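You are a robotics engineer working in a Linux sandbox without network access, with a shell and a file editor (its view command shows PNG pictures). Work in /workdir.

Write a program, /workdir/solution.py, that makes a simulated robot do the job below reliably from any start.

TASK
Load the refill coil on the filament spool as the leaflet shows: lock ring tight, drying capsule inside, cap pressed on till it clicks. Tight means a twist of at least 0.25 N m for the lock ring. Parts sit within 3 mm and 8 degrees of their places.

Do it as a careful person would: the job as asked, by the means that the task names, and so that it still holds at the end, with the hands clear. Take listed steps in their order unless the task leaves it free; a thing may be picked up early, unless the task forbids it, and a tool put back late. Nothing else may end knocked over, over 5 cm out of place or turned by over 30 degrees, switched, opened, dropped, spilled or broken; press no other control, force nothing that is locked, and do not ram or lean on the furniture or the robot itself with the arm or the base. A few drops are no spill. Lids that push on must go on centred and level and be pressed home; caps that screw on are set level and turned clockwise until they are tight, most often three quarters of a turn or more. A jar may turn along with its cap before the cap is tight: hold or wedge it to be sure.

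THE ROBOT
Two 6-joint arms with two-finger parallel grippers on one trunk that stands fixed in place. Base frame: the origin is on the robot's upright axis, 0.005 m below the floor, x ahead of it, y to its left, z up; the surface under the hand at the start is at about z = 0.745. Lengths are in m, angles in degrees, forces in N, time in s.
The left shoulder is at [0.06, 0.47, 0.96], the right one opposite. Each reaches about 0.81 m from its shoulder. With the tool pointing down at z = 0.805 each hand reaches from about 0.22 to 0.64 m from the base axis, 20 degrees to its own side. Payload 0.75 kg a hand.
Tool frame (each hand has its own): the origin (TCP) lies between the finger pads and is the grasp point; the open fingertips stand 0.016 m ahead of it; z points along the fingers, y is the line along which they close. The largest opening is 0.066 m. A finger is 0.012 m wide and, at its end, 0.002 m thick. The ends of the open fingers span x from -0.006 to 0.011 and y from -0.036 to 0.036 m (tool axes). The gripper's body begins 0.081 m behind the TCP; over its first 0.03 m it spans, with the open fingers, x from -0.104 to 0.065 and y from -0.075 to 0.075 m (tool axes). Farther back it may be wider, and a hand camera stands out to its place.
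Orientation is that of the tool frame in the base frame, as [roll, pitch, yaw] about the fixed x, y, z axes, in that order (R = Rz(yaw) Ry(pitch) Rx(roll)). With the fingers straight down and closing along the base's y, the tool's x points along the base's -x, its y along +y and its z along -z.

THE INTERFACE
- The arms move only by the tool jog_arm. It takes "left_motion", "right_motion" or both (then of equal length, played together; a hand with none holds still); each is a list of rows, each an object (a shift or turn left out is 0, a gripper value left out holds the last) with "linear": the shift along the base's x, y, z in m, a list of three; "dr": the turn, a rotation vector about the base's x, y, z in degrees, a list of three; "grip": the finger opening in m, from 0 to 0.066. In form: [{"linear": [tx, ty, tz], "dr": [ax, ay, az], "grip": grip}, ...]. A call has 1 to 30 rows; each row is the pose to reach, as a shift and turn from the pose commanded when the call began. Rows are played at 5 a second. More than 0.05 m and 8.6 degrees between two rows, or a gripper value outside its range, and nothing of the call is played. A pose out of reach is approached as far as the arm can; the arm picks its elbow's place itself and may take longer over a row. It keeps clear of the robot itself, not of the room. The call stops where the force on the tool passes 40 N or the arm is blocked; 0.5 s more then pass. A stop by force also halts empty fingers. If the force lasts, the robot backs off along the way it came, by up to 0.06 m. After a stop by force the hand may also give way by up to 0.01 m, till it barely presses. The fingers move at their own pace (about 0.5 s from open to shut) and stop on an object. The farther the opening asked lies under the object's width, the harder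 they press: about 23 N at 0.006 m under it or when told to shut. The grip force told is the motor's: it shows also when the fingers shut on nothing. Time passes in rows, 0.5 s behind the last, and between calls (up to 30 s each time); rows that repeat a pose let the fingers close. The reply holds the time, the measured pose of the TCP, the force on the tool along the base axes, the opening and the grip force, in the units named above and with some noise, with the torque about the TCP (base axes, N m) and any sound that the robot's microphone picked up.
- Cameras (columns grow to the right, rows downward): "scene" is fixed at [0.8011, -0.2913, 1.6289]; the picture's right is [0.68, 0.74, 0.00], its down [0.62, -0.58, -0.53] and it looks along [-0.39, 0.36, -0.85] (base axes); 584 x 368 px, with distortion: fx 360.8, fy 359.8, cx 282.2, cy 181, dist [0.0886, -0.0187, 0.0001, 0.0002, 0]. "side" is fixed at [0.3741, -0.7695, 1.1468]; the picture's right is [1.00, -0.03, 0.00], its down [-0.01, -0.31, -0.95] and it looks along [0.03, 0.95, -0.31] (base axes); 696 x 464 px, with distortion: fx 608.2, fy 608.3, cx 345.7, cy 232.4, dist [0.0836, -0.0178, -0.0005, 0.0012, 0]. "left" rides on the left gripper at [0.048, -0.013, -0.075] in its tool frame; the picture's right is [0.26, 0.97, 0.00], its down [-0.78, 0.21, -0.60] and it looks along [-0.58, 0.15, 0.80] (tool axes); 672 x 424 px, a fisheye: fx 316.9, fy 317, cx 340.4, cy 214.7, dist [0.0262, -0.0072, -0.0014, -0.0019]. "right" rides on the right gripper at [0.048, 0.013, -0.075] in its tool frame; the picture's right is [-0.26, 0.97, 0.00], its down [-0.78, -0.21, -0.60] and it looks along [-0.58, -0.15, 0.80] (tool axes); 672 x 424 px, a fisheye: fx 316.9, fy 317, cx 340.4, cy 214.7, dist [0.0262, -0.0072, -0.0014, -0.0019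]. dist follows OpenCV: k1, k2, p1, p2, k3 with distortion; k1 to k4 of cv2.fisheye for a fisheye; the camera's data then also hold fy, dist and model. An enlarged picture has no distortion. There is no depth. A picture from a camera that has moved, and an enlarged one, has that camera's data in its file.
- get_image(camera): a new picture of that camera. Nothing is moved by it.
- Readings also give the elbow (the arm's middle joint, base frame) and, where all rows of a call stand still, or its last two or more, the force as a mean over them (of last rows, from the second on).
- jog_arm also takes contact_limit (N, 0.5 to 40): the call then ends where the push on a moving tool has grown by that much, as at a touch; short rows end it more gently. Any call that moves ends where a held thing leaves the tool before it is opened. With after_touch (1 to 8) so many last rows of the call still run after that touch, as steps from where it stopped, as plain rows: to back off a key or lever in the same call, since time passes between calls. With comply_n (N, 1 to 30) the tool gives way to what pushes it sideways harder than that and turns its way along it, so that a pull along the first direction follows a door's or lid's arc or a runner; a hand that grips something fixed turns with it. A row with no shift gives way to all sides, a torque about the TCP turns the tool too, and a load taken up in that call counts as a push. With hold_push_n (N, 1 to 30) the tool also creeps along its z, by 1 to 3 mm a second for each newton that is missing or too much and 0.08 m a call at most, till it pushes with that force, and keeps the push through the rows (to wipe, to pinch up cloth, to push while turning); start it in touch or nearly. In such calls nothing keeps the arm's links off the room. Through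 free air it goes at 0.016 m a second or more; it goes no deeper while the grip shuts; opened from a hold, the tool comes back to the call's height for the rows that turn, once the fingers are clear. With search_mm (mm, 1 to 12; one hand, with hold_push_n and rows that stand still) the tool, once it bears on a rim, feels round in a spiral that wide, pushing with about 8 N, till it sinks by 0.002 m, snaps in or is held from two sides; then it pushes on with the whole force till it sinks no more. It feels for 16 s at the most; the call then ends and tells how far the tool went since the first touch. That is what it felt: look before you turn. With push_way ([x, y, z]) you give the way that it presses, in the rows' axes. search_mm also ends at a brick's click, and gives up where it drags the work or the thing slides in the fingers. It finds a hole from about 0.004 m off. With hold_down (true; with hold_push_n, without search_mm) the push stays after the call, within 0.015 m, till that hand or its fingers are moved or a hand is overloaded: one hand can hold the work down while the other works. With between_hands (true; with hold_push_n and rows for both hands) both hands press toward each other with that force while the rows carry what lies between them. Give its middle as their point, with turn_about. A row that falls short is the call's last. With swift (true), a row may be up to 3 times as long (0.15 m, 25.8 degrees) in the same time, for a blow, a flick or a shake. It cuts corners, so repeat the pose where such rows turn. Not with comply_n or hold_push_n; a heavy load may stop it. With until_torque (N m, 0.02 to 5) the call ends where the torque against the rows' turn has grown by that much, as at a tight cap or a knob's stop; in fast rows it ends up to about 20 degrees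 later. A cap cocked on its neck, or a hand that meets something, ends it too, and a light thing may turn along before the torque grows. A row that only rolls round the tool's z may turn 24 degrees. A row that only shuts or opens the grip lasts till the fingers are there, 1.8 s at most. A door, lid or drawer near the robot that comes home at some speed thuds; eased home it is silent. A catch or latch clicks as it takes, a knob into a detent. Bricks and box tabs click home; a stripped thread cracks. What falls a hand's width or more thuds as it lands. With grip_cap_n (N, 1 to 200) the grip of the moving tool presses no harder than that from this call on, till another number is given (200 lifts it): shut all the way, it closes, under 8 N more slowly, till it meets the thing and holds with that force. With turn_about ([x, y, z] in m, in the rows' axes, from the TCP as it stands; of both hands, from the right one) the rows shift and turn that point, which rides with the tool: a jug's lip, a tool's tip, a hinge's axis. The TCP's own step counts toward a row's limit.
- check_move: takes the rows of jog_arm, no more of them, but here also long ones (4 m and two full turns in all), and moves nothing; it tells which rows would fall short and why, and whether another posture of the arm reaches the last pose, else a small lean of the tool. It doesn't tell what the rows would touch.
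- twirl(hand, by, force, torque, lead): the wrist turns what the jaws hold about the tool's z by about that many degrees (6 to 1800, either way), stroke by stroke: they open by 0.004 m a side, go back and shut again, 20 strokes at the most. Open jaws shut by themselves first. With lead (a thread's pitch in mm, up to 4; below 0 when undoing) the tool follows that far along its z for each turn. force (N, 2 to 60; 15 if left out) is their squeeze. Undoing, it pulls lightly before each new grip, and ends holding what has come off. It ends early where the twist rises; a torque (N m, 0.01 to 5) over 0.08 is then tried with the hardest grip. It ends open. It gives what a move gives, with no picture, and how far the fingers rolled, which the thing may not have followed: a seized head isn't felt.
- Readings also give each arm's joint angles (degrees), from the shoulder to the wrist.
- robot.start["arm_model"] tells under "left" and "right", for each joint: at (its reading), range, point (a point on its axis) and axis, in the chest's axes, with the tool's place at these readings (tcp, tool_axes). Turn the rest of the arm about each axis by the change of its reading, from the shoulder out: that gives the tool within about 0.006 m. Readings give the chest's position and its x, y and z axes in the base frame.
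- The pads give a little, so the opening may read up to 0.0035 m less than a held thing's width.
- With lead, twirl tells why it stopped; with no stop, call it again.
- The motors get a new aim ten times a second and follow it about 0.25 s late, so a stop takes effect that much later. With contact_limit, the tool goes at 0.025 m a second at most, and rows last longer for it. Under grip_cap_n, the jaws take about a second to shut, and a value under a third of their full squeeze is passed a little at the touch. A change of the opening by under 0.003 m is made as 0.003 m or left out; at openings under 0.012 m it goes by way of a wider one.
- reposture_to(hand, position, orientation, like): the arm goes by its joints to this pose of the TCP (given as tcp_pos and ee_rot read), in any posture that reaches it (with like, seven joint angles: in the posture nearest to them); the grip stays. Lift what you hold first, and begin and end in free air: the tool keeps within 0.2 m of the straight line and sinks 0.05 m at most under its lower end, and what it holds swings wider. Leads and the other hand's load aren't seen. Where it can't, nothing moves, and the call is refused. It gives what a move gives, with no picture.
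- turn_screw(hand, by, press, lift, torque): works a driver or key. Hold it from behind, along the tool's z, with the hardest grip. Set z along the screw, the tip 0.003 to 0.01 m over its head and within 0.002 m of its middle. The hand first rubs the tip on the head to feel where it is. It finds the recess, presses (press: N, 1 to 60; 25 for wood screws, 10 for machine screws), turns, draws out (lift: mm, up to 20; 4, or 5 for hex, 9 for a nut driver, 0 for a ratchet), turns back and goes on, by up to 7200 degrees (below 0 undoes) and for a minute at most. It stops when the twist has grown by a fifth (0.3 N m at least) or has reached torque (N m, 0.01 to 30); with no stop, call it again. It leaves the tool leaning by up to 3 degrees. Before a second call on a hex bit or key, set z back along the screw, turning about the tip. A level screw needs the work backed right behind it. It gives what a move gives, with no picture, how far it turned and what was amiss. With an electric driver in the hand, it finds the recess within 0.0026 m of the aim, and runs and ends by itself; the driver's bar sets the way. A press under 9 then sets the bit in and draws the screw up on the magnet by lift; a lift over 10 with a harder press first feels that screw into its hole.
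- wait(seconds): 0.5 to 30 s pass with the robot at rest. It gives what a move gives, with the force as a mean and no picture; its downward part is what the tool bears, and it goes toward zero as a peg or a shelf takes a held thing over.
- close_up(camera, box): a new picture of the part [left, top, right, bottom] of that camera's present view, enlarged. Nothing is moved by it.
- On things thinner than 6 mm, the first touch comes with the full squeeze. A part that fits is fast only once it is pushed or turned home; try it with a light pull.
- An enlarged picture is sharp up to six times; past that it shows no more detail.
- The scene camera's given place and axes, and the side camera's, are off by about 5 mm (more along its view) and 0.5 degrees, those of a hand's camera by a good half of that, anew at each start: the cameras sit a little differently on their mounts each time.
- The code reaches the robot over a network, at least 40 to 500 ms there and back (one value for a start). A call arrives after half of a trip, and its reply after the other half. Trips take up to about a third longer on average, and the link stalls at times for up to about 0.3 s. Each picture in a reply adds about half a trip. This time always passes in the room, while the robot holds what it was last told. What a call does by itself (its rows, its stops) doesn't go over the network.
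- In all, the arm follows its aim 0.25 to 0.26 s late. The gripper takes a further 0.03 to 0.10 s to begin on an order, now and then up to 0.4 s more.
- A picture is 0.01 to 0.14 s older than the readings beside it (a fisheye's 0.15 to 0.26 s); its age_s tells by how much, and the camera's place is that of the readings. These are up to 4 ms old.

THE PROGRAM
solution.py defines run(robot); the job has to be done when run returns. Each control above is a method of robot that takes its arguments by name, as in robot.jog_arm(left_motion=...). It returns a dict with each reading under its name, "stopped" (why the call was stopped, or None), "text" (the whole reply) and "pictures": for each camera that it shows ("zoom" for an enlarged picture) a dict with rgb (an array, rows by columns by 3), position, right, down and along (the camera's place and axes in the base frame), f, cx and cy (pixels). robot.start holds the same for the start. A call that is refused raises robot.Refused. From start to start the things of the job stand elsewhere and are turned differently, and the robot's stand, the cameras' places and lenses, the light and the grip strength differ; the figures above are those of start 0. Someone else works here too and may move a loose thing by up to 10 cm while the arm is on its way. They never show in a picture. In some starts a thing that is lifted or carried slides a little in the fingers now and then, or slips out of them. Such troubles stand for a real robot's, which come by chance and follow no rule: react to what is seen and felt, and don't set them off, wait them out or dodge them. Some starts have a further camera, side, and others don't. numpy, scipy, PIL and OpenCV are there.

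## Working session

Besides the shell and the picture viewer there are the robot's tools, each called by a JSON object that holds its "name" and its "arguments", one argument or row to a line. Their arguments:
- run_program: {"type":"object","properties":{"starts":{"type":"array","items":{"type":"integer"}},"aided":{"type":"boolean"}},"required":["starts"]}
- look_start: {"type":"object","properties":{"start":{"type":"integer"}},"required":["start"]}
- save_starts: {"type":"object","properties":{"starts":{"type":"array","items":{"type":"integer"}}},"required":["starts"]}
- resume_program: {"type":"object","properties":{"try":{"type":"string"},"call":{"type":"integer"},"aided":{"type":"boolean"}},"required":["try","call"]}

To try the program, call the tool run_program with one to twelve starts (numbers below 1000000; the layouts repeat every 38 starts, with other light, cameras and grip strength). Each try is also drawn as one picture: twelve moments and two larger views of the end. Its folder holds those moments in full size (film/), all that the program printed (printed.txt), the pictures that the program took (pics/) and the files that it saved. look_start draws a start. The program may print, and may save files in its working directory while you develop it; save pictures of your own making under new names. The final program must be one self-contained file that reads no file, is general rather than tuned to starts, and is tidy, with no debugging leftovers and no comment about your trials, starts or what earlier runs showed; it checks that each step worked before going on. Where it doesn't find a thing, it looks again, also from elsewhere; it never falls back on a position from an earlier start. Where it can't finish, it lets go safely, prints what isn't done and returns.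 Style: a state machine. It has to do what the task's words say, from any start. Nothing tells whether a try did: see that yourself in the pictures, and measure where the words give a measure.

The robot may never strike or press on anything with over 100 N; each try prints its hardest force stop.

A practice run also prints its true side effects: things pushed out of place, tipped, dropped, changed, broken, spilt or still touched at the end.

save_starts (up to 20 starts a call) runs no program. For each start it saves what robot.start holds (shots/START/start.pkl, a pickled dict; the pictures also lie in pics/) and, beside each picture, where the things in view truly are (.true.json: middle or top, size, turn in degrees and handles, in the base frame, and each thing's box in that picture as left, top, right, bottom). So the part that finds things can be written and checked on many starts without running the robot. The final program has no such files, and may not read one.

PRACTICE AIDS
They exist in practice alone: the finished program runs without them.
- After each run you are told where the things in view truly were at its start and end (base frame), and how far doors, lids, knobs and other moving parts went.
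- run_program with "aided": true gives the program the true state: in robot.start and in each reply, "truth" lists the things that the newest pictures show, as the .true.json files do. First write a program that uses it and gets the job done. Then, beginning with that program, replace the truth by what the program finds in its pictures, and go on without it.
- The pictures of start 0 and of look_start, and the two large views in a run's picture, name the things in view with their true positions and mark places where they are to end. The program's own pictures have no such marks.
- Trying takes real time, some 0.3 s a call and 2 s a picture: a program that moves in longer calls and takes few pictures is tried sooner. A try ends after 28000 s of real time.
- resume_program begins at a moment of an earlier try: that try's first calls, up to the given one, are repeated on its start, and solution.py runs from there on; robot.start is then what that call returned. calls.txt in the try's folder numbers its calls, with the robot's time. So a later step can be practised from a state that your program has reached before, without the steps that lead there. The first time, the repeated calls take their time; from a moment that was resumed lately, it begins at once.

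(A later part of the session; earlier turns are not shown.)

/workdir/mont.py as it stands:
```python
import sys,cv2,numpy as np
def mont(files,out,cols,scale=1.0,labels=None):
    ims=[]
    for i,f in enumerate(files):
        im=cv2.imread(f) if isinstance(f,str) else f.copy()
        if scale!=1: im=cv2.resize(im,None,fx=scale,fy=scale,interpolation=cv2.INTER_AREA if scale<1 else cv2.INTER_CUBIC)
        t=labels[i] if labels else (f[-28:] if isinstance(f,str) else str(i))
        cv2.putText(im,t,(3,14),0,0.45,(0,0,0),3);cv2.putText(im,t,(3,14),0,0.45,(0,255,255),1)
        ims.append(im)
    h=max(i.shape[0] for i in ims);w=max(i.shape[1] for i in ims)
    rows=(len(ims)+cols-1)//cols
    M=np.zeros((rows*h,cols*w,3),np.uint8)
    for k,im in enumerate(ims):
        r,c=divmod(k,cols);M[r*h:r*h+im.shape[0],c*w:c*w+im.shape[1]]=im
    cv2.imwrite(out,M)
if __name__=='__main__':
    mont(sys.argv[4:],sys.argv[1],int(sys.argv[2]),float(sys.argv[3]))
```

```bash
cd /workdir && head -c 4500 runs/004_start5/printed.txt; echo; grep ^mv runs/004_start5/printed.txt | sed -e "s/('right_//g" -e 's/elbow.*//' -e 's/ft_torque.*joint/joint/'| cut -c1-260; ls runs/004_start5/pics/*.png; cd runs/004_start5/pics;  python3 ../../../mont.py ../../../tmp/m1.png 3 0.9 $(ls *.png | grep -v ^000)
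```

```text
mv [ 0.08  0.12 -0.06] [0. 0. 0.] 0.7s 1.1 None [] [('right_tcp_pos', [0.3724, -0.0075, 0.9839]), ('right_ee_rot', [-179.0, -0.7, -179.7]), ('right_force', [-2.6, -3.0, -1.2]), ('right_ft_torque', [0.07, -0.05, -0.01]), ('right_grip_width', 0.0661), ('right_finger_force', 0.0), ('right_joint angles', [56.0, 54.2, 0.0, 17.0, 0.0, 110.0, 55.6]), ('right_elbow', [0.2161, -0.2392, 1.0869]), ('right hand out of reach, approached as far as the arm can', 'row 2 (row 2: the arm is stretched; short by 0.003 m and 0.0 degrees)'), ("right joints allow a turn about the tool's z of", [120.0, -230.0])]
time: 1.1
left_tcp_pos: [0.3331, 0.3044, 1.088]
left_ee_rot: [179.6, -0.7, 179.9]
left_force: [1.2, -0.7, 1.7]
left_ft_torque: [0.1, 0.1, -0.01]
left_grip_width: 0.0661
left_finger_force: 0.1
left_joint angles: [31.2, -6.9, 0.0, 92.5, 0.0, 95.2, 31.0]
left_elbow: [0.0801, 0.458, 1.265]
right_tcp_pos: [0.3724, -0.0075, 0.9839]
right_ee_rot: [-179.0, -0.7, -179.7]
right_force: [-2.6, -3.0, -1.2]
right_ft_torque: [0.07, -0.05, -0.01]
right_grip_width: 0.0661
right_finger_force: 0.0
right_joint angles: [56.0, 54.2, 0.0, 17.0, 0.0, 110.0, 55.6]
right_elbow: [0.2161, -0.2392, 1.0869]
right hand out of reach, approached as far as the arm can: row 2 (row 2: the arm is stretched; short by 0.003 m and 0.0 degrees)
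right joints allow a turn about the tool's z of: [120.0, -230.0]
chest position: [-0.0001, -0.0, 0.96]
chest axes: [[1.0, 0.0, 0.0], [0.0, 1.0, 0.0], [0.0, 0.0, 1.0]] dict_keys(['stopped', 'text', 'time', 'left_tcp_pos', 'left_ee_rot', 'left_force', 'left_ft_torque', 'left_grip_width', 'left_finger_force', 'left_joint angles', 'left_elbow', 'right_tcp_pos', 'right_ee_rot', 'right_force', 'right_ft_torque', 'right_grip_width', 'right_finger_force', 'right_joint angles', 'right_elbow', 'right hand out of reach, approached as far as the arm can', "right joints allow a turn about the tool's z of", 'chest position', 'chest axes', 'truth', 'pictures'])
0.8688194751739502 taken dict_keys(['stopped', 'text', 'taken', 'truth', 'pictures'])
0.6803305149078369 1.89 times; it has an f, cx and cy of its own dict_keys(['stopped', 'text', '1.89 times; it has an f, cx and cy of its own', 'truth', 'pictures'])
mv [0.001 0.    0.   ] [0. 0. 0.] 0.5s 3.1 None [] [('right_tcp_pos', [0.3731, -0.0062, 0.9865]), ('right_ee_rot', [-179.5, -0.4, -179.7]), ('right_force', [-1.3, -2.2, 0.6]), ('right_ft_torque', [0.08, -0.02, -0.01]), ('right_grip_width', 0.0661), ('right_finger_force', 0.0), ('right_joint angles', [56.0, 55.4, 0.0, 14.1, 0.0, 111.1, 55.6]), ('right_elbow', [0.2171, -0.2369, 1.081]), ("right joints allow a turn about the tool's z of", [120.0, -230.0])]
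mv [0.001 0.    0.   ] [0. 0. 0.] 0.5s 4.1 None [] [('right_tcp_pos', [0.3737, -0.0057, 0.9851]), ('right_ee_rot', [-179.5, -0.4, -179.7]), ('right_force', [-0.6, 0.7, -0.1]), ('right_ft_torque', [-0.08, 0.06, -0.02]), ('right_grip_width', 0.0661), ('right_finger_force', 0.0), ('right_joint angles', [56.0, 56.6, 0.0, 12.0, 0.0, 112.1, 55.6]), ('right_elbow', [0.2189, -0.2351, 1.0752]), ("right joints allow a turn about the tool's z of", [120.0, -230.0])]
mv [0.001 0.    0.   ] [0. 0. 0.] 0.5s 5.0 None [] [('right_tcp_pos', [0.3745, -0.0065, 0.9827]), ('right_ee_rot', [-179.2, -0.5, -179.8]), ('right_force', [0.4, -0.8, 0.6]), ('right_ft_torque', [-0.08, 0.07, 0.0]), ('right_grip_width', 0.0661), ('right_finger_force', 0.2), ('right_joint angles', [55.8, 57.0, 0.0, 11.6, 0.0, 112.3, 55.6]), ('right_elbow', [0.2199, -0.235, 1.0731]), ("right joints allow a turn about the tool's z of", [0.0, 0.0])]
mv [0.001 0.    0.   ] [0. 0. 0.] 0.5s 5.8 None [] [('right_tcp_pos', [0.3746, -0.0068, 0.9817]), ('right_ee_rot', [-179.1, -0.6, -179.8]), ('right_force', [0.7, 0.5, 1.4]), ('right_ft_torque', [-0.06, 0.06, -0.01]), ('right_grip_width', 0.0661), ('right_finger_force', 0.2), ('right_joint angles', [55.8, 57.1, 0.0, 11.8, 0.0, 112.3, 55.6]), ('right_elbow', [0.2199, -0.235, 1.0731]), ("right joints allow a turn about the tool's z of", [120.0, -230.0])]
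mv [0.001 0.    0.   ] [0. 0. 0.] 0.5s 6.7 None [] [('right_tcp_pos', [0.3757, -0.0075, 0.9808]), ('right_ee_rot', [-179.0, -0.7, -179.8]), ('right_force', [0.4, 0.5, 0.3]), ('right_ft_torque', [-0.08, 0.08, -0.04]), ('right_grip_width', 0.0661), ('right_finger_force', 0.1), ('right_joint angles', [55.7, 57.2, 0.0, 11.7, 0.0, 112.3, 55.5]), ('right_elbow', [0.2199, -0.235, 1.0731]), ("right joints allow a turn about the tool's z of", [120.0, -230.0])]
mv [
mv [ 0.08  0.12 -0.06] [0. 0. 0.] 0.7s 1.1 None [] [tcp_pos', [0.3724, -0.0075, 0.9839]), ee_rot', [-179.0, -0.7, -179.7]), force', [-2.6, -3.0, -1.2]), joint angles', [56.0, 54.2, 0.0, 17.0, 0.0, 110.0, 55.6]), 
mv [0.001 0.    0.   ] [0. 0. 0.] 0.5s 3.1 None [] [tcp_pos', [0.3731, -0.0062, 0.9865]), ee_rot', [-179.5, -0.4, -179.7]), force', [-1.3, -2.2, 0.6]), joint angles', [56.0, 55.4, 0.0, 14.1, 0.0, 111.1, 55.6]), 
mv [0.001 0.    0.   ] [0. 0. 0.] 0.5s 4.1 None [] [tcp_pos', [0.3737, -0.0057, 0.9851]), ee_rot', [-179.5, -0.4, -179.7]), force', [-0.6, 0.7, -0.1]), joint angles', [56.0, 56.6, 0.0, 12.0, 0.0, 112.1, 55.6]), 
mv [0.001 0.    0.   ] [0. 0. 0.] 0.5s 5.0 None [] [tcp_pos', [0.3745, -0.0065, 0.9827]), ee_rot', [-179.2, -0.5, -179.8]), force', [0.4, -0.8, 0.6]), joint angles', [55.8, 57.0, 0.0, 11.6, 0.0, 112.3, 55.6]), 
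mv [0.001 0.    0.   ] [0. 0. 0.] 0.5s 5.8 None [] [tcp_pos', [0.3746, -0.0068, 0.9817]), ee_rot', [-179.1, -0.6, -179.8]), force', [0.7, 0.5, 1.4]), joint angles', [55.8, 57.1, 0.0, 11.8, 0.0, 112.3, 55.6]), 
mv [0.001 0.    0.   ] [0. 0. 0.] 0.5s 6.7 None [] [tcp_pos', [0.3757, -0.0075, 0.9808]), ee_rot', [-179.0, -0.7, -179.8]), force', [0.4, 0.5, 0.3]), joint angles', [55.7, 57.2, 0.0, 11.7, 0.0, 112.3, 55.5]), 
mv [0.001 0.    0.   ] [0. 0. 0.] 0.5s 7.5 None [] [tcp_pos', [0.3757, -0.0075, 0.9808]), ee_rot', [-179.0, -0.7, -179.8]), force', [0.6, 0.2, 0.6]), joint angles', [55.7, 57.2, 0.0, 11.7, 0.0, 112.3, 55.5]), 
mv [-0.001  0.     0.   ] [0. 0. 0.] 0.6s 8.4 None [] [tcp_pos', [0.3757, -0.0075, 0.9808]), ee_rot', [-179.0, -0.7, -179.8]), force', [0.0, 0.5, -0.4]), joint angles', [55.7, 57.2, 0.0, 11.7, 0.0, 112.3, 55.5]), 
mv [-0.001  0.     0.   ] [0. 0. 0.] 0.5s 9.2 None [] [tcp_pos', [0.3756, -0.007, 0.9801]), ee_rot', [-179.0, -0.7, -179.8]), force', [0.0, 0.6, -0.4]), joint angles', [55.7, 57.2, 0.0, 11.8, 0.0, 112.3, 55.5]), 
mv [-0.001  0.     0.   ] [0. 0. 0.] 0.5s 10.1 None [] [tcp_pos', [0.3756, -0.007, 0.9801]), ee_rot', [-179.0, -0.7, -179.8]), force', [-0.2, 0.4, -0.8]), joint angles', [55.7, 57.2, 0.0, 11.9, 0.0, 112.2, 55.5]), 
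mv [-0.001  0.     0.   ] [0. 0. 0.] 0.5s 11.0 None [] [tcp_pos', [0.3753, -0.008, 0.9778]), ee_rot', [-178.7, -0.9, -179.8]), force', [1.6, 3.5, 0.2]), joint angles', [55.7, 55.0, 0.0, 16.7, 0.0, 109.8, 55.5]), 
mv [-0.001  0.     0.   ] [0. 0. 0.] 0.5s 11.9 None [] [tcp_pos', [0.3747, -0.0082, 0.972]), ee_rot', [-178.2, -1.2, -179.8]), force', [3.8, 6.5, 0.7]), joint angles', [55.7, 54.9, 0.0, 18.1, 0.0, 109.2, 55.5]), 
mv [-0.001  0.     0.   ] [0. 0. 0.] 0.5s 12.8 None [] [tcp_pos', [0.3733, -0.0083, 0.9715]), ee_rot', [-178.1, -1.3, -179.7]), force', [4.3, 5.8, 0.3]), joint angles', [55.8, 54.2, 0.0, 19.6, 0.0, 108.6, 55.5]), 
mv [0.    0.    0.002] [0. 0. 0.] 0.6s 13.7 None [] [tcp_pos', [0.3729, -0.0089, 0.9818]), ee_rot', [-178.8, -0.8, -179.7]), force', [-1.7, -3.4, -2.1]), joint angles', [55.8, 53.1, 0.0, 19.7, 0.0, 108.7, 55.5]), 
mv [0.    0.    0.002] [0. 0. 0.] 0.5s 14.6 None [] [tcp_pos', [0.3721, -0.0086, 0.9901]), ee_rot', [-179.4, -0.4, -179.7]), force', [-3.3, -2.6, -1.4]), joint angles', [55.9, 53.5, 0.0, 17.2, 0.0, 110.1, 55.6]), 
mv [0.    0.    0.002] [0. 0. 0.] 0.5s 15.4 None [] [tcp_pos', [0.3722, -0.0084, 0.9902]), ee_rot', [-179.3, -0.5, -179.7]), force', [-1.4, -0.8, -0.4]), joint angles', [55.9, 55.5, 0.0, 13.1, 0.0, 112.3, 55.6]), 
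mv [0.    0.    0.002] [0. 0. 0.] 0.6s 16.4 None [] [tcp_pos', [0.3723, -0.0084, 0.9903]), ee_rot', [-179.3, -0.5, -179.7]), force', [0.1, -0.5, 0.2]), joint angles', [55.9, 55.3, 0.0, 13.5, 0.0, 112.1, 55.6]), 
mv [0.    0.    0.002] [0. 0. 0.] 0.5s 17.3 None [] [tcp_pos', [0.372, -0.0087, 0.9892]), ee_rot', [-179.1, -0.6, -179.7]), force', [-0.1, 0.5, -0.1]), joint angles', [55.9, 55.4, 0.0, 13.5, 0.0, 112.2, 55.6]), 
mv [0.    0.    0.002] [0. 0. 0.] 0.5s 18.2 None [] [tcp_pos', [0.372, -0.0087, 0.9892]), ee_rot', [-179.1, -0.6, -179.7]), force', [0.3, -0.8, -1.1]), joint angles', [55.9, 55.4, 0.0, 13.5, 0.0, 112.2, 55.6]), 
mv [ 0.     0.    -0.002] [0. 0. 0.] 0.6s 19.0 None [] [tcp_pos', [0.372, -0.0086, 0.9897]), ee_rot', [-179.1, -0.6, -179.7]), force', [0.2, -2.4, -0.8]), joint angles', [55.9, 54.9, 0.0, 14.4, 0.0, 111.7, 55.6]), 
mv [ 0.     0.    -0.002] [0. 0. 0.] 0.5s 19.9 None [] [tcp_pos', [0.3723, -0.0086, 0.9771]), ee_rot', [-178.3, -1.2, -179.7]), force', [3.4, 6.8, -0.2]), joint angles', [55.9, 54.2, 0.0, 18.5, 0.0, 109.4, 55.6]), 
mv [ 0.     0.    -0.002] [0. 0. 0.] 0.4s 20.7 None [] [tcp_pos', [0.3723, -0.0085, 0.9759]), ee_rot', [-178.3, -1.1, -179.7]), force', [5.5, 5.9, 0.9]), joint angles', [55.9, 53.7, 0.0, 19.7, 0.0, 108.7, 55.6]), 
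mv [ 0.     0.    -0.002] [0. 0. 0.] 0.4s 21.6 None [] [tcp_pos', [0.3722, -0.0087, 0.9745]), ee_rot', [-178.3, -1.1, -179.7]), force', [4.9, 9.1, 1.8]), joint angles', [55.9, 52.8, 0.0, 21.7, 0.0, 107.5, 55.6]), 
mv [ 0.     0.    -0.002] [0. 0. 0.] 0.4s 22.4 None [] [tcp_pos', [0.3723, -0.0084, 0.9718]), ee_rot', [-178.3, -1.1, -179.7]), force', [5.5, 7.4, 1.8]), joint angles', [55.9, 52.4, 0.0, 22.9, 0.0, 106.7, 55.6]), 
mv [ 0.     0.    -0.002] [0. 0. 0.] 0.5s 23.5 None [] [tcp_pos', [0.372, -0.0088, 0.9707]), ee_rot', [-178.3, -1.1, -179.7]), force', [0.2, 1.0, -1.3]), joint angles', [55.9, 51.6, 0.0, 24.8, 0.0, 105.7, 55.6]), 
mv [0. 0. 0.] [ 0.  0. 90.] 2.0s 29.8 None [] [tcp_pos', [0.3709, -0.0081, 0.9839]), ee_rot', [179.0, -0.6, -89.9]), force', [-3.1, -5.7, -1.8]), joint angles', [55.9, 51.9, 0.0, 21.5, 0.4, 107.6, -34.1]), 
mv [0. 0. 0.] [0. 0. 0.] 0.6s 31.3 None [] [tcp_pos', [0.371, -0.0078, 0.982]), ee_rot', [179.0, -0.7, -89.9]), force', [1.8, 2.9, 1.0]), mean force', [0.23, 0.4, 0.63]), joint angles', [55.9, 52.1, 0.0, 21.5, 0.4, 107.6, -34.1]), 
mv [0. 0. 0.] [0. 0. 0.] 0.6s 32.8 None [] [tcp_pos', [0.371, -0.0078, 0.982]), ee_rot', [179.0, -0.7, -89.9]), force', [-2.3, -3.0, 0.0]), mean force', [-0.81, -1.14, -0.3]), joint angles', [55.9, 52.0, 0.0, 21.7, 0.4, 107.5, -34.1]), 
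runs/004_start5/pics/000_left.png
runs/004_start5/pics/000_right.png
runs/004_start5/pics/000_scene.png
runs/004_start5/pics/000_side.png
runs/004_start5/pics/002_right.png
runs/004_start5/pics/003_zoom.png
runs/004_start5/pics/004_side.png
runs/004_start5/pics/005_zoom.png
runs/004_start5/pics/006_scene.png
runs/004_start5/pics/038_zoom.png
runs/004_start5/pics/039_right.png
runs/004_start5/pics/041_zoom.png
runs/004_start5/pics/042_right.png
runs/004_start5/pics/044_right.png
```

View /workdir/tmp/m1.png

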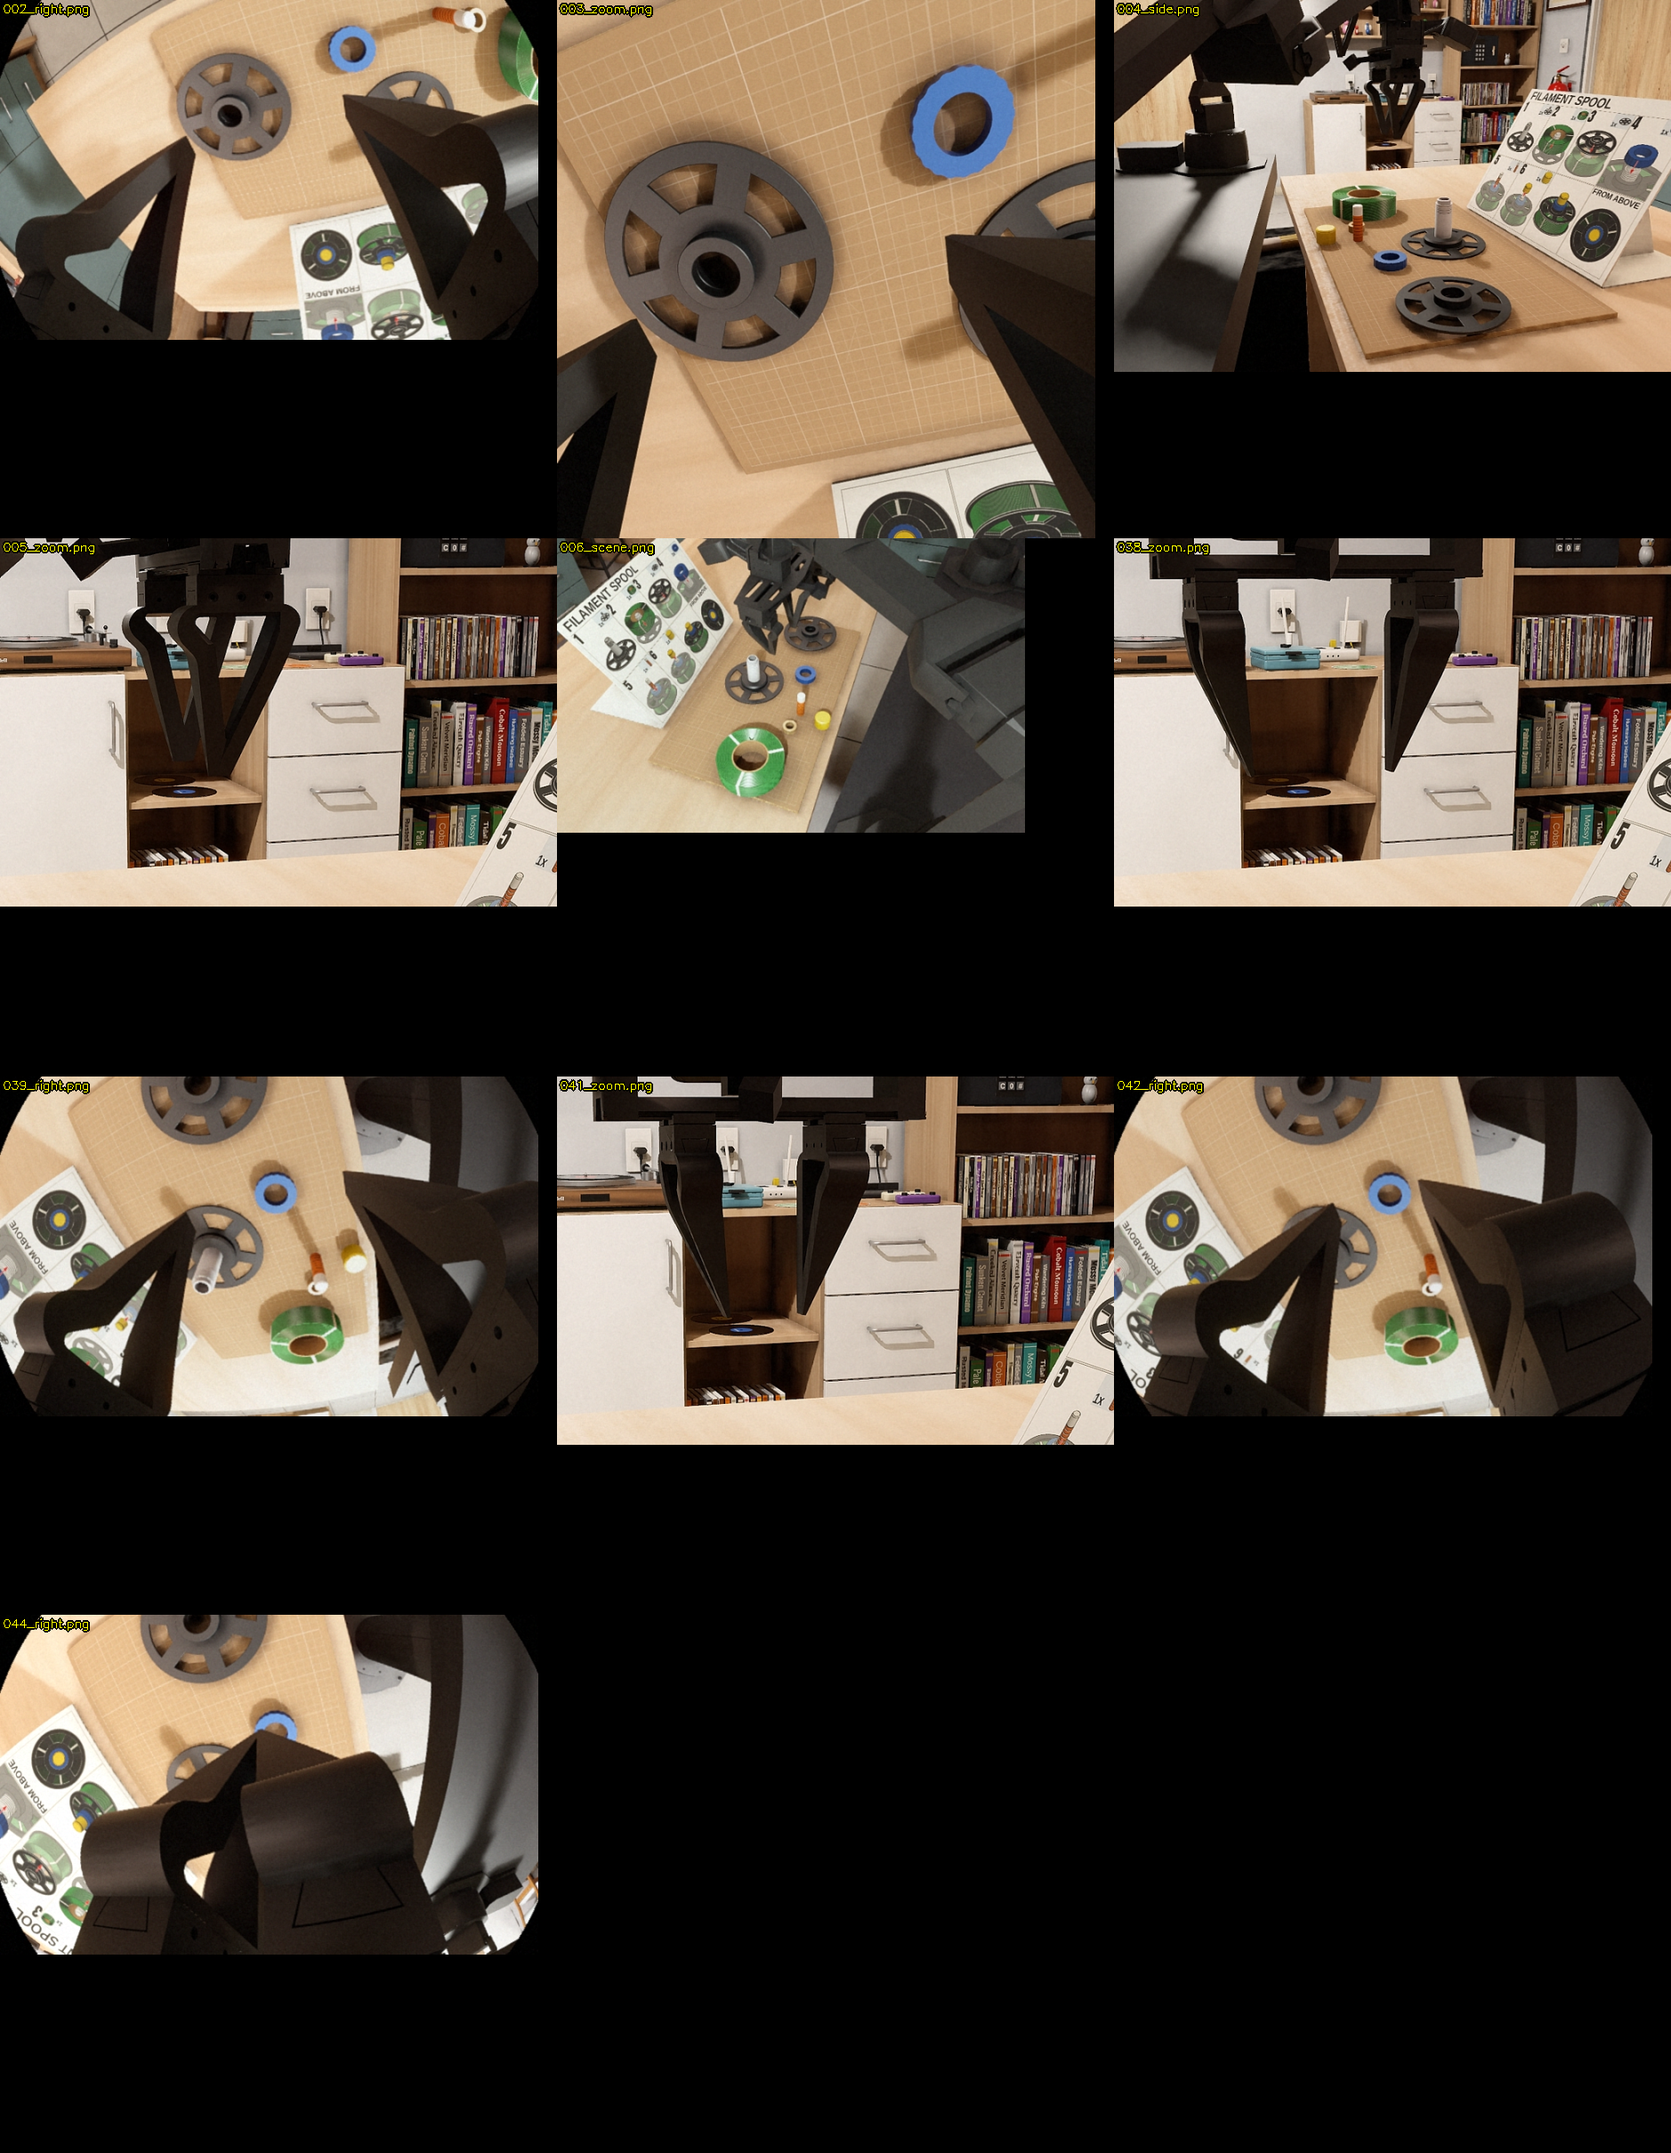

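```bash
cd /workdir && cat > dev.py <<'E'
import json,pickle,numpy as np,cv2,glob,os
from mont import mont
def truth(s):
    T={}
    for c in ['scene','left','right','side']:
        f=f'shots/{s}/pics/000_{c}.true.json'
        if os.path.exists(f):
            for t in json.load(open(f))['things']: T[t['name']]=t
    return T
def start(s): return pickle.load(open(f'shots/{s}/start.pkl','rb'))
def load(path):
    path=path.replace('.png','').replace('.json','')
    d=json.load(open(path+'.json'));d['rgb']=cv2.imread(path+'.png')[...,::-1].copy();return d
E
python3 -c "
from dev import *
for s in range(28):
    T=truth(s);o=''
    for n in ['spool half','refill coil','spool flange','lock ring','drying capsule','stem cap']:
        c=np.array(T[n]['centre'])
        o+=' | %s L%.2f R%.2f'%(n.split()[1][:5],np.hypot(c[0]-.06,c[1]-.47),np.hypot(c[0]-.06,c[1]+.47))
    print('%2d'%s,o)
for n,box in [('spool',(270,35,420,165)),('flange',(230,110,470,280))]:
    im=cv2.imread('runs/003_start5/%s.png'%n)[box[1]:box[3],box[0]:box[2]]
    cv2.imwrite('tmp/%s.png'%n,cv2.resize(im,None,fx=6,fy=6,interpolation=cv2.INTER_CUBIC))
"

```

```text
 0  | half L0.58 R0.68 | coil L0.40 R0.91 | flang L0.79 R0.58 | ring L0.51 R0.59 | capsu L0.41 R0.70 | cap L0.66 R0.42
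 1  | half L0.66 R0.76 | coil L0.51 R0.89 | flang L0.84 R0.66 | ring L0.57 R0.66 | capsu L0.53 R0.73 | cap L0.53 R0.61
 2  | half L0.68 R0.60 | coil L0.51 R0.82 | flang L0.86 R0.47 | ring L0.63 R0.48 | capsu L0.53 R0.64 | cap L0.46 R0.60
 3  | half L0.67 R0.73 | coil L0.53 R0.92 | flang L0.82 R0.60 | ring L0.56 R0.64 | capsu L0.62 R0.59 | cap L0.44 R0.73
 4  | half L0.62 R0.67 | coil L0.39 R0.83 | flang L0.81 R0.56 | ring L0.54 R0.57 | capsu L0.51 R0.65 | cap L0.49 R0.55
 5  | half L0.54 R0.75 | coil L0.33 R0.88 | flang L0.68 R0.54 | ring L0.52 R0.62 | capsu L0.40 R0.71 | cap L0.36 R0.69
 6  | half L0.64 R0.62 | coil L0.45 R0.81 | flang L0.81 R0.44 | ring L0.53 R0.59 | capsu L0.61 R0.51 | cap L0.63 R0.43
 7  | half L0.60 R0.65 | coil L0.42 R0.84 | flang L0.75 R0.50 | ring L0.56 R0.53 | capsu L0.52 R0.59 | cap L0.67 R0.42
 8  | half L0.72 R0.71 | coil L0.63 R0.88 | flang L0.88 R0.58 | ring L0.60 R0.66 | capsu L0.55 R0.72 | cap L0.49 R0.76
 9  | half L0.69 R0.72 | coil L0.50 R0.88 | flang L0.87 R0.62 | ring L0.59 R0.65 | capsu L0.51 R0.71 | cap L0.77 R0.49
10  | half L0.61 R0.69 | coil L0.44 R0.87 | flang L0.76 R0.56 | ring L0.57 R0.56 | capsu L0.43 R0.70 | cap L0.62 R0.47
11  | half L0.74 R0.67 | coil L0.62 R0.82 | flang L0.91 R0.59 | ring L0.66 R0.56 | capsu L0.56 R0.64 | cap L0.77 R0.39
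12  | half L0.57 R0.72 | coil L0.38 R0.92 | flang L0.72 R0.55 | ring L0.48 R0.64 | capsu L0.42 R0.76 | cap L0.42 R0.68
13  | half L0.67 R0.67 | coil L0.54 R0.89 | flang L0.81 R0.54 | ring L0.60 R0.56 | capsu L0.52 R0.72 | cap L0.67 R0.45
14  | half L0.69 R0.66 | coil L0.54 R0.87 | flang L0.83 R0.43 | ring L0.66 R0.51 | capsu L0.56 R0.63 | cap L0.50 R0.60
15  | half L0.57 R0.69 | coil L0.48 R0.87 | flang L0.71 R0.49 | ring L0.48 R0.63 | capsu L0.43 R0.68 | cap L0.40 R0.64
16  | half L0.74 R0.60 | coil L0.56 R0.78 | flang L0.90 R0.48 | ring L0.70 R0.48 | capsu L0.67 R0.53 | cap L0.73 R0.35
17  | half L0.81 R0.60 | coil L0.62 R0.74 | flang L0.98 R0.54 | ring L0.75 R0.47 | capsu L0.68 R0.55 | cap L0.74 R0.38
18  | half L0.75 R0.56 | coil L0.63 R0.73 | flang L0.94 R0.48 | ring L0.67 R0.46 | capsu L0.63 R0.53 | cap L0.73 R0.37
19  | half L0.57 R0.72 | coil L0.49 R0.93 | flang L0.72 R0.58 | ring L0.47 R0.65 | capsu L0.42 R0.72 | cap L0.54 R0.54
20  | half L0.68 R0.63 | coil L0.56 R0.83 | flang L0.77 R0.37 | ring L0.62 R0.51 | capsu L0.52 R0.65 | cap L0.44 R0.72
21  | half L0.59 R0.66 | coil L0.40 R0.88 | flang L0.75 R0.53 | ring L0.55 R0.53 | capsu L0.47 R0.61 | cap L0.38 R0.71
22  | half L0.71 R0.53 | coil L0.54 R0.71 | flang L0.87 R0.41 | ring L0.68 R0.40 | capsu L0.61 R0.51 | cap L0.82 R0.31
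23  | half L0.66 R0.62 | coil L0.49 R0.83 | flang L0.82 R0.51 | ring L0.58 R0.54 | capsu L0.53 R0.60 | cap L0.63 R0.41
24  | half L0.82 R0.61 | coil L0.62 R0.73 | flang L0.97 R0.51 | ring L0.78 R0.46 | capsu L0.72 R0.55 | cap L0.83 R0.38
25  | half L0.61 R0.71 | coil L0.41 R0.84 | flang L0.73 R0.52 | ring L0.52 R0.64 | capsu L0.47 R0.69 | cap L0.60 R0.49
26  | half L0.56 R0.73 | coil L0.41 R0.95 | flang L0.68 R0.57 | ring L0.47 R0.64 | capsu L0.40 R0.72 | cap L0.60 R0.50
27  | half L0.64 R0.68 | coil L0.45 R0.88 | flang L0.77 R0.51 | ring L0.58 R0.57 | capsu L0.48 R0.72 | cap L0.62 R0.48
```

View /workdir/tmp/spool.png

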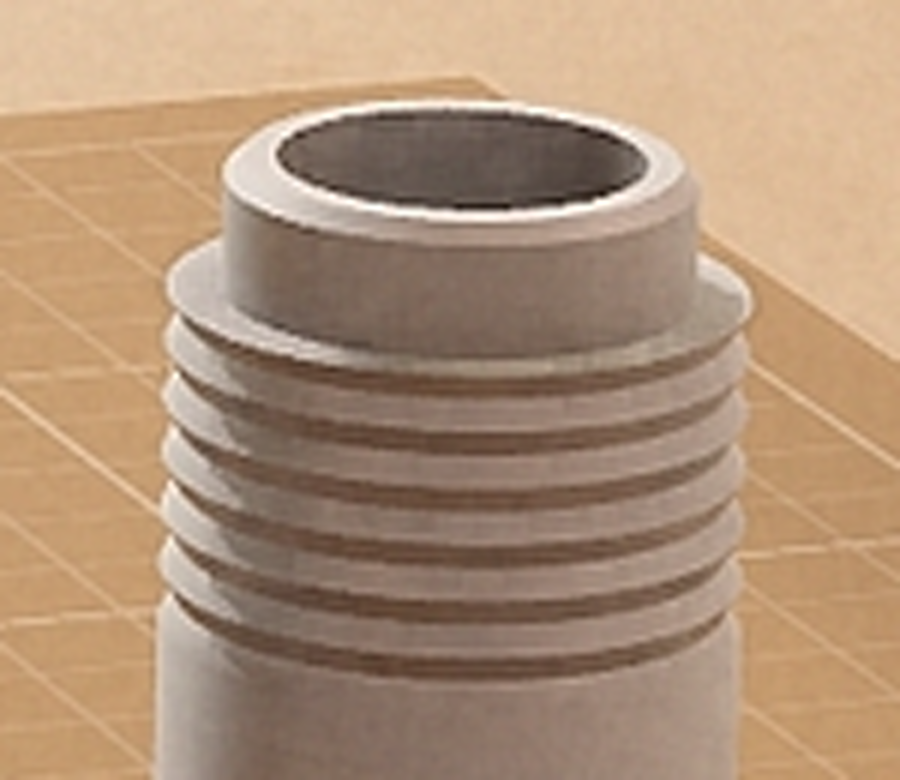

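```bash
cd /workdir && cat > kin.py <<'E'
import numpy as np
from scipy.spatial.transform import Rotation as Rot
SH={'left':np.array([0.06,0.47,0.96]),'right':np.array([0.06,-0.47,0.96])}
L1,L2,L3=0.30585,0.3,0.1997
OFF=np.arctan2(0.05955,0.3)
def Rx(a): return Rot.from_rotvec([a,0,0]).as_matrix()
def Ry(a): return Rot.from_rotvec([0,a,0]).as_matrix()
def Rz(a): return Rot.from_rotvec([0,0,a]).as_matrix()
def toolR(yaw,tilt): return Rz(np.radians(yaw))@Ry(np.radians(180-tilt))
def fk(h,q):
    A=Rz(q[0]);B=A@Ry(q[1]+q[2]);R=B@Rz(q[3])@Ry(q[4])@Rz(q[5])
    return SH[h]+(A@Ry(q[1]+OFF))[:,2]*L1+B[:,2]*L2+R[:,2]*L3,R
def ik(h,p,R):
    w=p-R[:,2]*L3-SH[h];d=np.linalg.norm(w)
    q0=np.arctan2(w[1],w[0])
    bend=np.arccos(np.clip((d*d-L1*L1-L2*L2)/(2*L1*L2),-1,1))
    q1=np.arctan2(np.hypot(w[0],w[1]),w[2])-np.arctan2(L2*np.sin(bend),L1+L2*np.cos(bend))-OFF
    q2=bend+OFF
    W=(Rz(q0)@Ry(q1+q2)).T@R
    return np.array([q0,q1,q2,np.arctan2(W[1,2],W[0,2]),np.arccos(W[2,2]),np.arctan2(W[2,1],-W[2,0])])
def pose(r,h): return np.array(r[h+'_tcp_pos']),Rot.from_euler('xyz',r[h+'_ee_rot'],degrees=True).as_matrix()
E
cat kin.py > solution.py; cat >> solution.py <<'E'
import pickle
np.set_printoptions(precision=2,suppress=True,linewidth=200)
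def run(robot):
    T={t['name']:np.array(t['centre']) for t in robot.start['truth']}
    S=T['spool half'];log=[]
    cmd={}
    def rec(tag,h,r):
        p,R=pose(r,h);q=ik(h,p,R);qc=ik(h,*cmd[h])
        print(tag.ljust(10),r['stopped'],'p',(p-S)*1e3,'e',(p-cmd[h][0])*1e3,'dq',np.degrees(q-qc),'F',r[h+'_force'])
        log.append((tag,h,cmd[h],{k:v for k,v in r.items() if k!='pictures'}))
    def go(h,p,R,tag='',hold=0,**kw):
        p0,R0=cmd[h];lin=p-p0;dr=Rot.from_matrix(R@R0.T).as_rotvec(degrees=True)
        n=int(max(1,np.ceil(np.linalg.norm(lin)/0.02),np.ceil(np.linalg.norm(dr)/5)))
        rows=[{'linear':list(lin*(i+1)/n),'dr':list(dr*(i+1)/n)} for i in range(n)]
        rows+=rows[-1:]*hold
        r=robot.jog_arm(**{h+'_motion':rows},**kw);cmd[h]=(p,R);rec(tag,h,r);return r
    for h,back in (('right',0.15),('left',0.0)):
        d=S-SH[h];yaw=np.degrees(np.arctan2(d[1],d[0]));R=toolR(yaw,30)
        p=S+[0,0,0.12]-back*np.array([np.cos(np.radians(yaw)),np.sin(np.radians(yaw)),0])
        r=robot.reposture_to(hand=h,position=list(p),orientation=list(Rot.from_matrix(R).as_euler('xyz',degrees=True)))
        cmd[h]=(p,R);rec('repost',h,r);print(r[h+'_joint angles'],np.degrees(ik(h,*pose(r,h))))
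        rec('wait',h,robot.wait(seconds=1))
        robot.get_image(camera=h)
    h='left'
    go(h,p-[0,0,0.03],R,'down');rec('wait',h,robot.wait(seconds=1));rec('wait',h,robot.wait(seconds=3))
    u=np.array([np.cos(np.radians(yaw)),np.sin(np.radians(yaw)),0]);v=np.cross([0,0,1],u);z=np.array([0,0,1.])
    for nm,a in (('u',u),('v',v),('z',z)):
        for s in [1]*6+[-1]*12+[1]*6:
            go(h,cmd[h][0]+a*s*0.001,R,nm+'%+d'%s)
    pickle.dump(log,open('log.pkl','wb'))
E
```

```text
(no output)
```

{"name": "run_program", "arguments": {
  "starts": [4],
  "aided": true
}}

```text
start 4: the program ran to its end; ended at 76 s after 81 calls; force stops 0; side effects: none; picture: runs/005_start4/film.png
truly, at the start (base frame, m): refill coil middle [0.406, 0.283, 0.765], turned -49.0 degrees; spool flange middle [0.546, -0.184, 0.757], turned -32.0 degrees; drying capsule middle [0.391, 0.087, 0.779], turned -52.0 degrees; lock ring middle [0.36, 0.015, 0.752], turned -86.0 degrees; stem cap middle [0.273, 0.032, 0.755], turned 107.0 degrees; work board middle [0.454, 0.031, 0.748], turned -86.0 degrees; spool half middle [0.499, 0.034, 0.787], turned -86.0 degrees
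truly, at the end (base frame, m): refill coil middle [0.406, 0.283, 0.765], turned -49.0 degrees; spool flange middle [0.546, -0.184, 0.757], turned -32.0 degrees; drying capsule middle [0.391, 0.087, 0.779], turned -52.0 degrees; lock ring middle [0.36, 0.015, 0.752], turned -86.0 degrees; stem cap middle [0.273, 0.032, 0.755], turned 107.0 degrees; spool half middle [0.499, 0.034, 0.787], turned -86.0 degrees; work board middle [0.454, 0.031, 0.748], turned -86.0 degrees; spool leaflet middle [0.791, -0.023, 0.869], turned -79.0 degrees
1  -0.18] F [-1.0, 1.1, -1.8]
z+1        None p [-5.3  3.8 72.3] e [ -5.3   3.8 -21.7] dq [-0.12  1.54  0.75  0.08  0.1  -0.17] F [-1.9, 1.2, -1.4]
z+1        None p [-4.8  3.5 72.8] e [ -4.8   3.5 -22.2] dq [-0.1   1.69  0.58  0.07  0.13 -0.15] F [-1.5, 1.7, -0.9]
z+1        None p [-4.8  3.5 72.9] e [ -4.8   3.5 -23.1] dq [-0.1   1.75  0.65  0.07  0.   -0.15] F [0.1, -0.3, -1.7]
z-1        None p [-4.8  3.5 72.9] e [ -4.8   3.5 -22.1] dq [-0.1   1.68  0.58  0.07  0.14 -0.15] F [-0.1, -0.2, -1.3]
z-1        None p [-4.8  3.5 72.9] e [ -4.8   3.5 -21.1] dq [-0.1   1.61  0.51  0.07  0.28 -0.15] F [0.4, -1.3, -1.8]
z-1        None p [-4.8  3.5 72.9] e [ -4.8   3.5 -20.1] dq [-0.1   1.53  0.44  0.07  0.43 -0.15] F [0.6, 0.0, -1.0]
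z-1        None p [-4.5  3.1 73.1] e [ -4.5   3.1 -18.9] dq [-0.11  1.49  0.3   0.08  0.5  -0.16] F [0.5, -0.8, 0.3]
z-1        None p [-4.3  3.  73.2] e [ -4.3   3.  -17.8] dq [-0.1   1.41  0.27  0.07  0.52 -0.15] F [-1.1, 0.0, -1.6]
z-1        None p [-4.3  2.6 73.4] e [ -4.3   2.6 -16.6] dq [-0.13  1.32  0.22  0.1   0.56 -0.19] F [-1.0, 1.8, 0.2]
z-1        None p [-3.8  2.  74.1] e [ -3.8   2.  -14.9] dq [-0.14  1.2   0.19  0.1   0.4  -0.21] F [0.8, -2.1, 1.1]
z-1        None p [-3.3  1.5 74.2] e [ -3.3   1.5 -13.8] dq [-0.14  1.16  0.11  0.11  0.33 -0.21] F [2.2, -2.9, 1.5]
z-1        None p [-3.   1.5 74.1] e [ -3.    1.5 -12.9] dq [-0.12  1.09  0.09  0.09  0.32 -0.17] F [2.4, -3.0, 0.1]
z-1        None p [-3.   1.4 74.2] e [ -3.    1.4 -11.8] dq [-0.12  0.97  0.12  0.1   0.3  -0.19] F [1.1, -1.9, 1.3]
z-1        None p [-2.7  1.1 74.4] e [ -2.7   1.1 -10.6] dq [-0.12  0.92  0.02  0.1   0.37 -0.19] F [1.4, -1.8, -0.3]
z-1        None p [-2.6  1.  74.5] e [-2.6  1.  -9.5] dq [-0.12  0.86 -0.1   0.1   0.55 -0.19] F [0.2, -0.3, 0.6]
z+1        None p [-2.6  1.  74.5] e [ -2.6   1.  -10.5] dq [-0.12  0.94 -0.04  0.1   0.41 -0.19] F [-0.4, -1.0, 1.2]
z+1        None p [-2.7  1.1 74.3] e [ -2.7   1.1 -11.7] dq [-0.12  1.    0.08  0.1   0.22 -0.19] F [0.5, -0.7, 0.7]
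z+1        None p [-2.8  1.3 74.2] e [ -2.8   1.3 -12.8] dq [-0.12  1.09  0.11  0.09  0.2  -0.17] F [-0.2, -0.2, -0.2]
z+1        None p [-3.1  1.5 74. ] e [ -3.1   1.5 -14. ] dq [-0.12  1.16  0.19  0.1   0.15 -0.19] F [-0.4, -0.9, -0.1]
z+1        None p [-3.2  1.6 73.9] e [ -3.2   1.6 -15.1] dq [-0.12  1.21  0.31  0.1  -0.03 -0.19] F [0.6, -0.9, -0.5]
z+1        None p [-3.7  2.2 73.7] e [ -3.7   2.2 -16.3] dq [-0.12  1.29  0.31  0.09  0.2  -0.17] F [-0.9, -0.2, -1.1]
```

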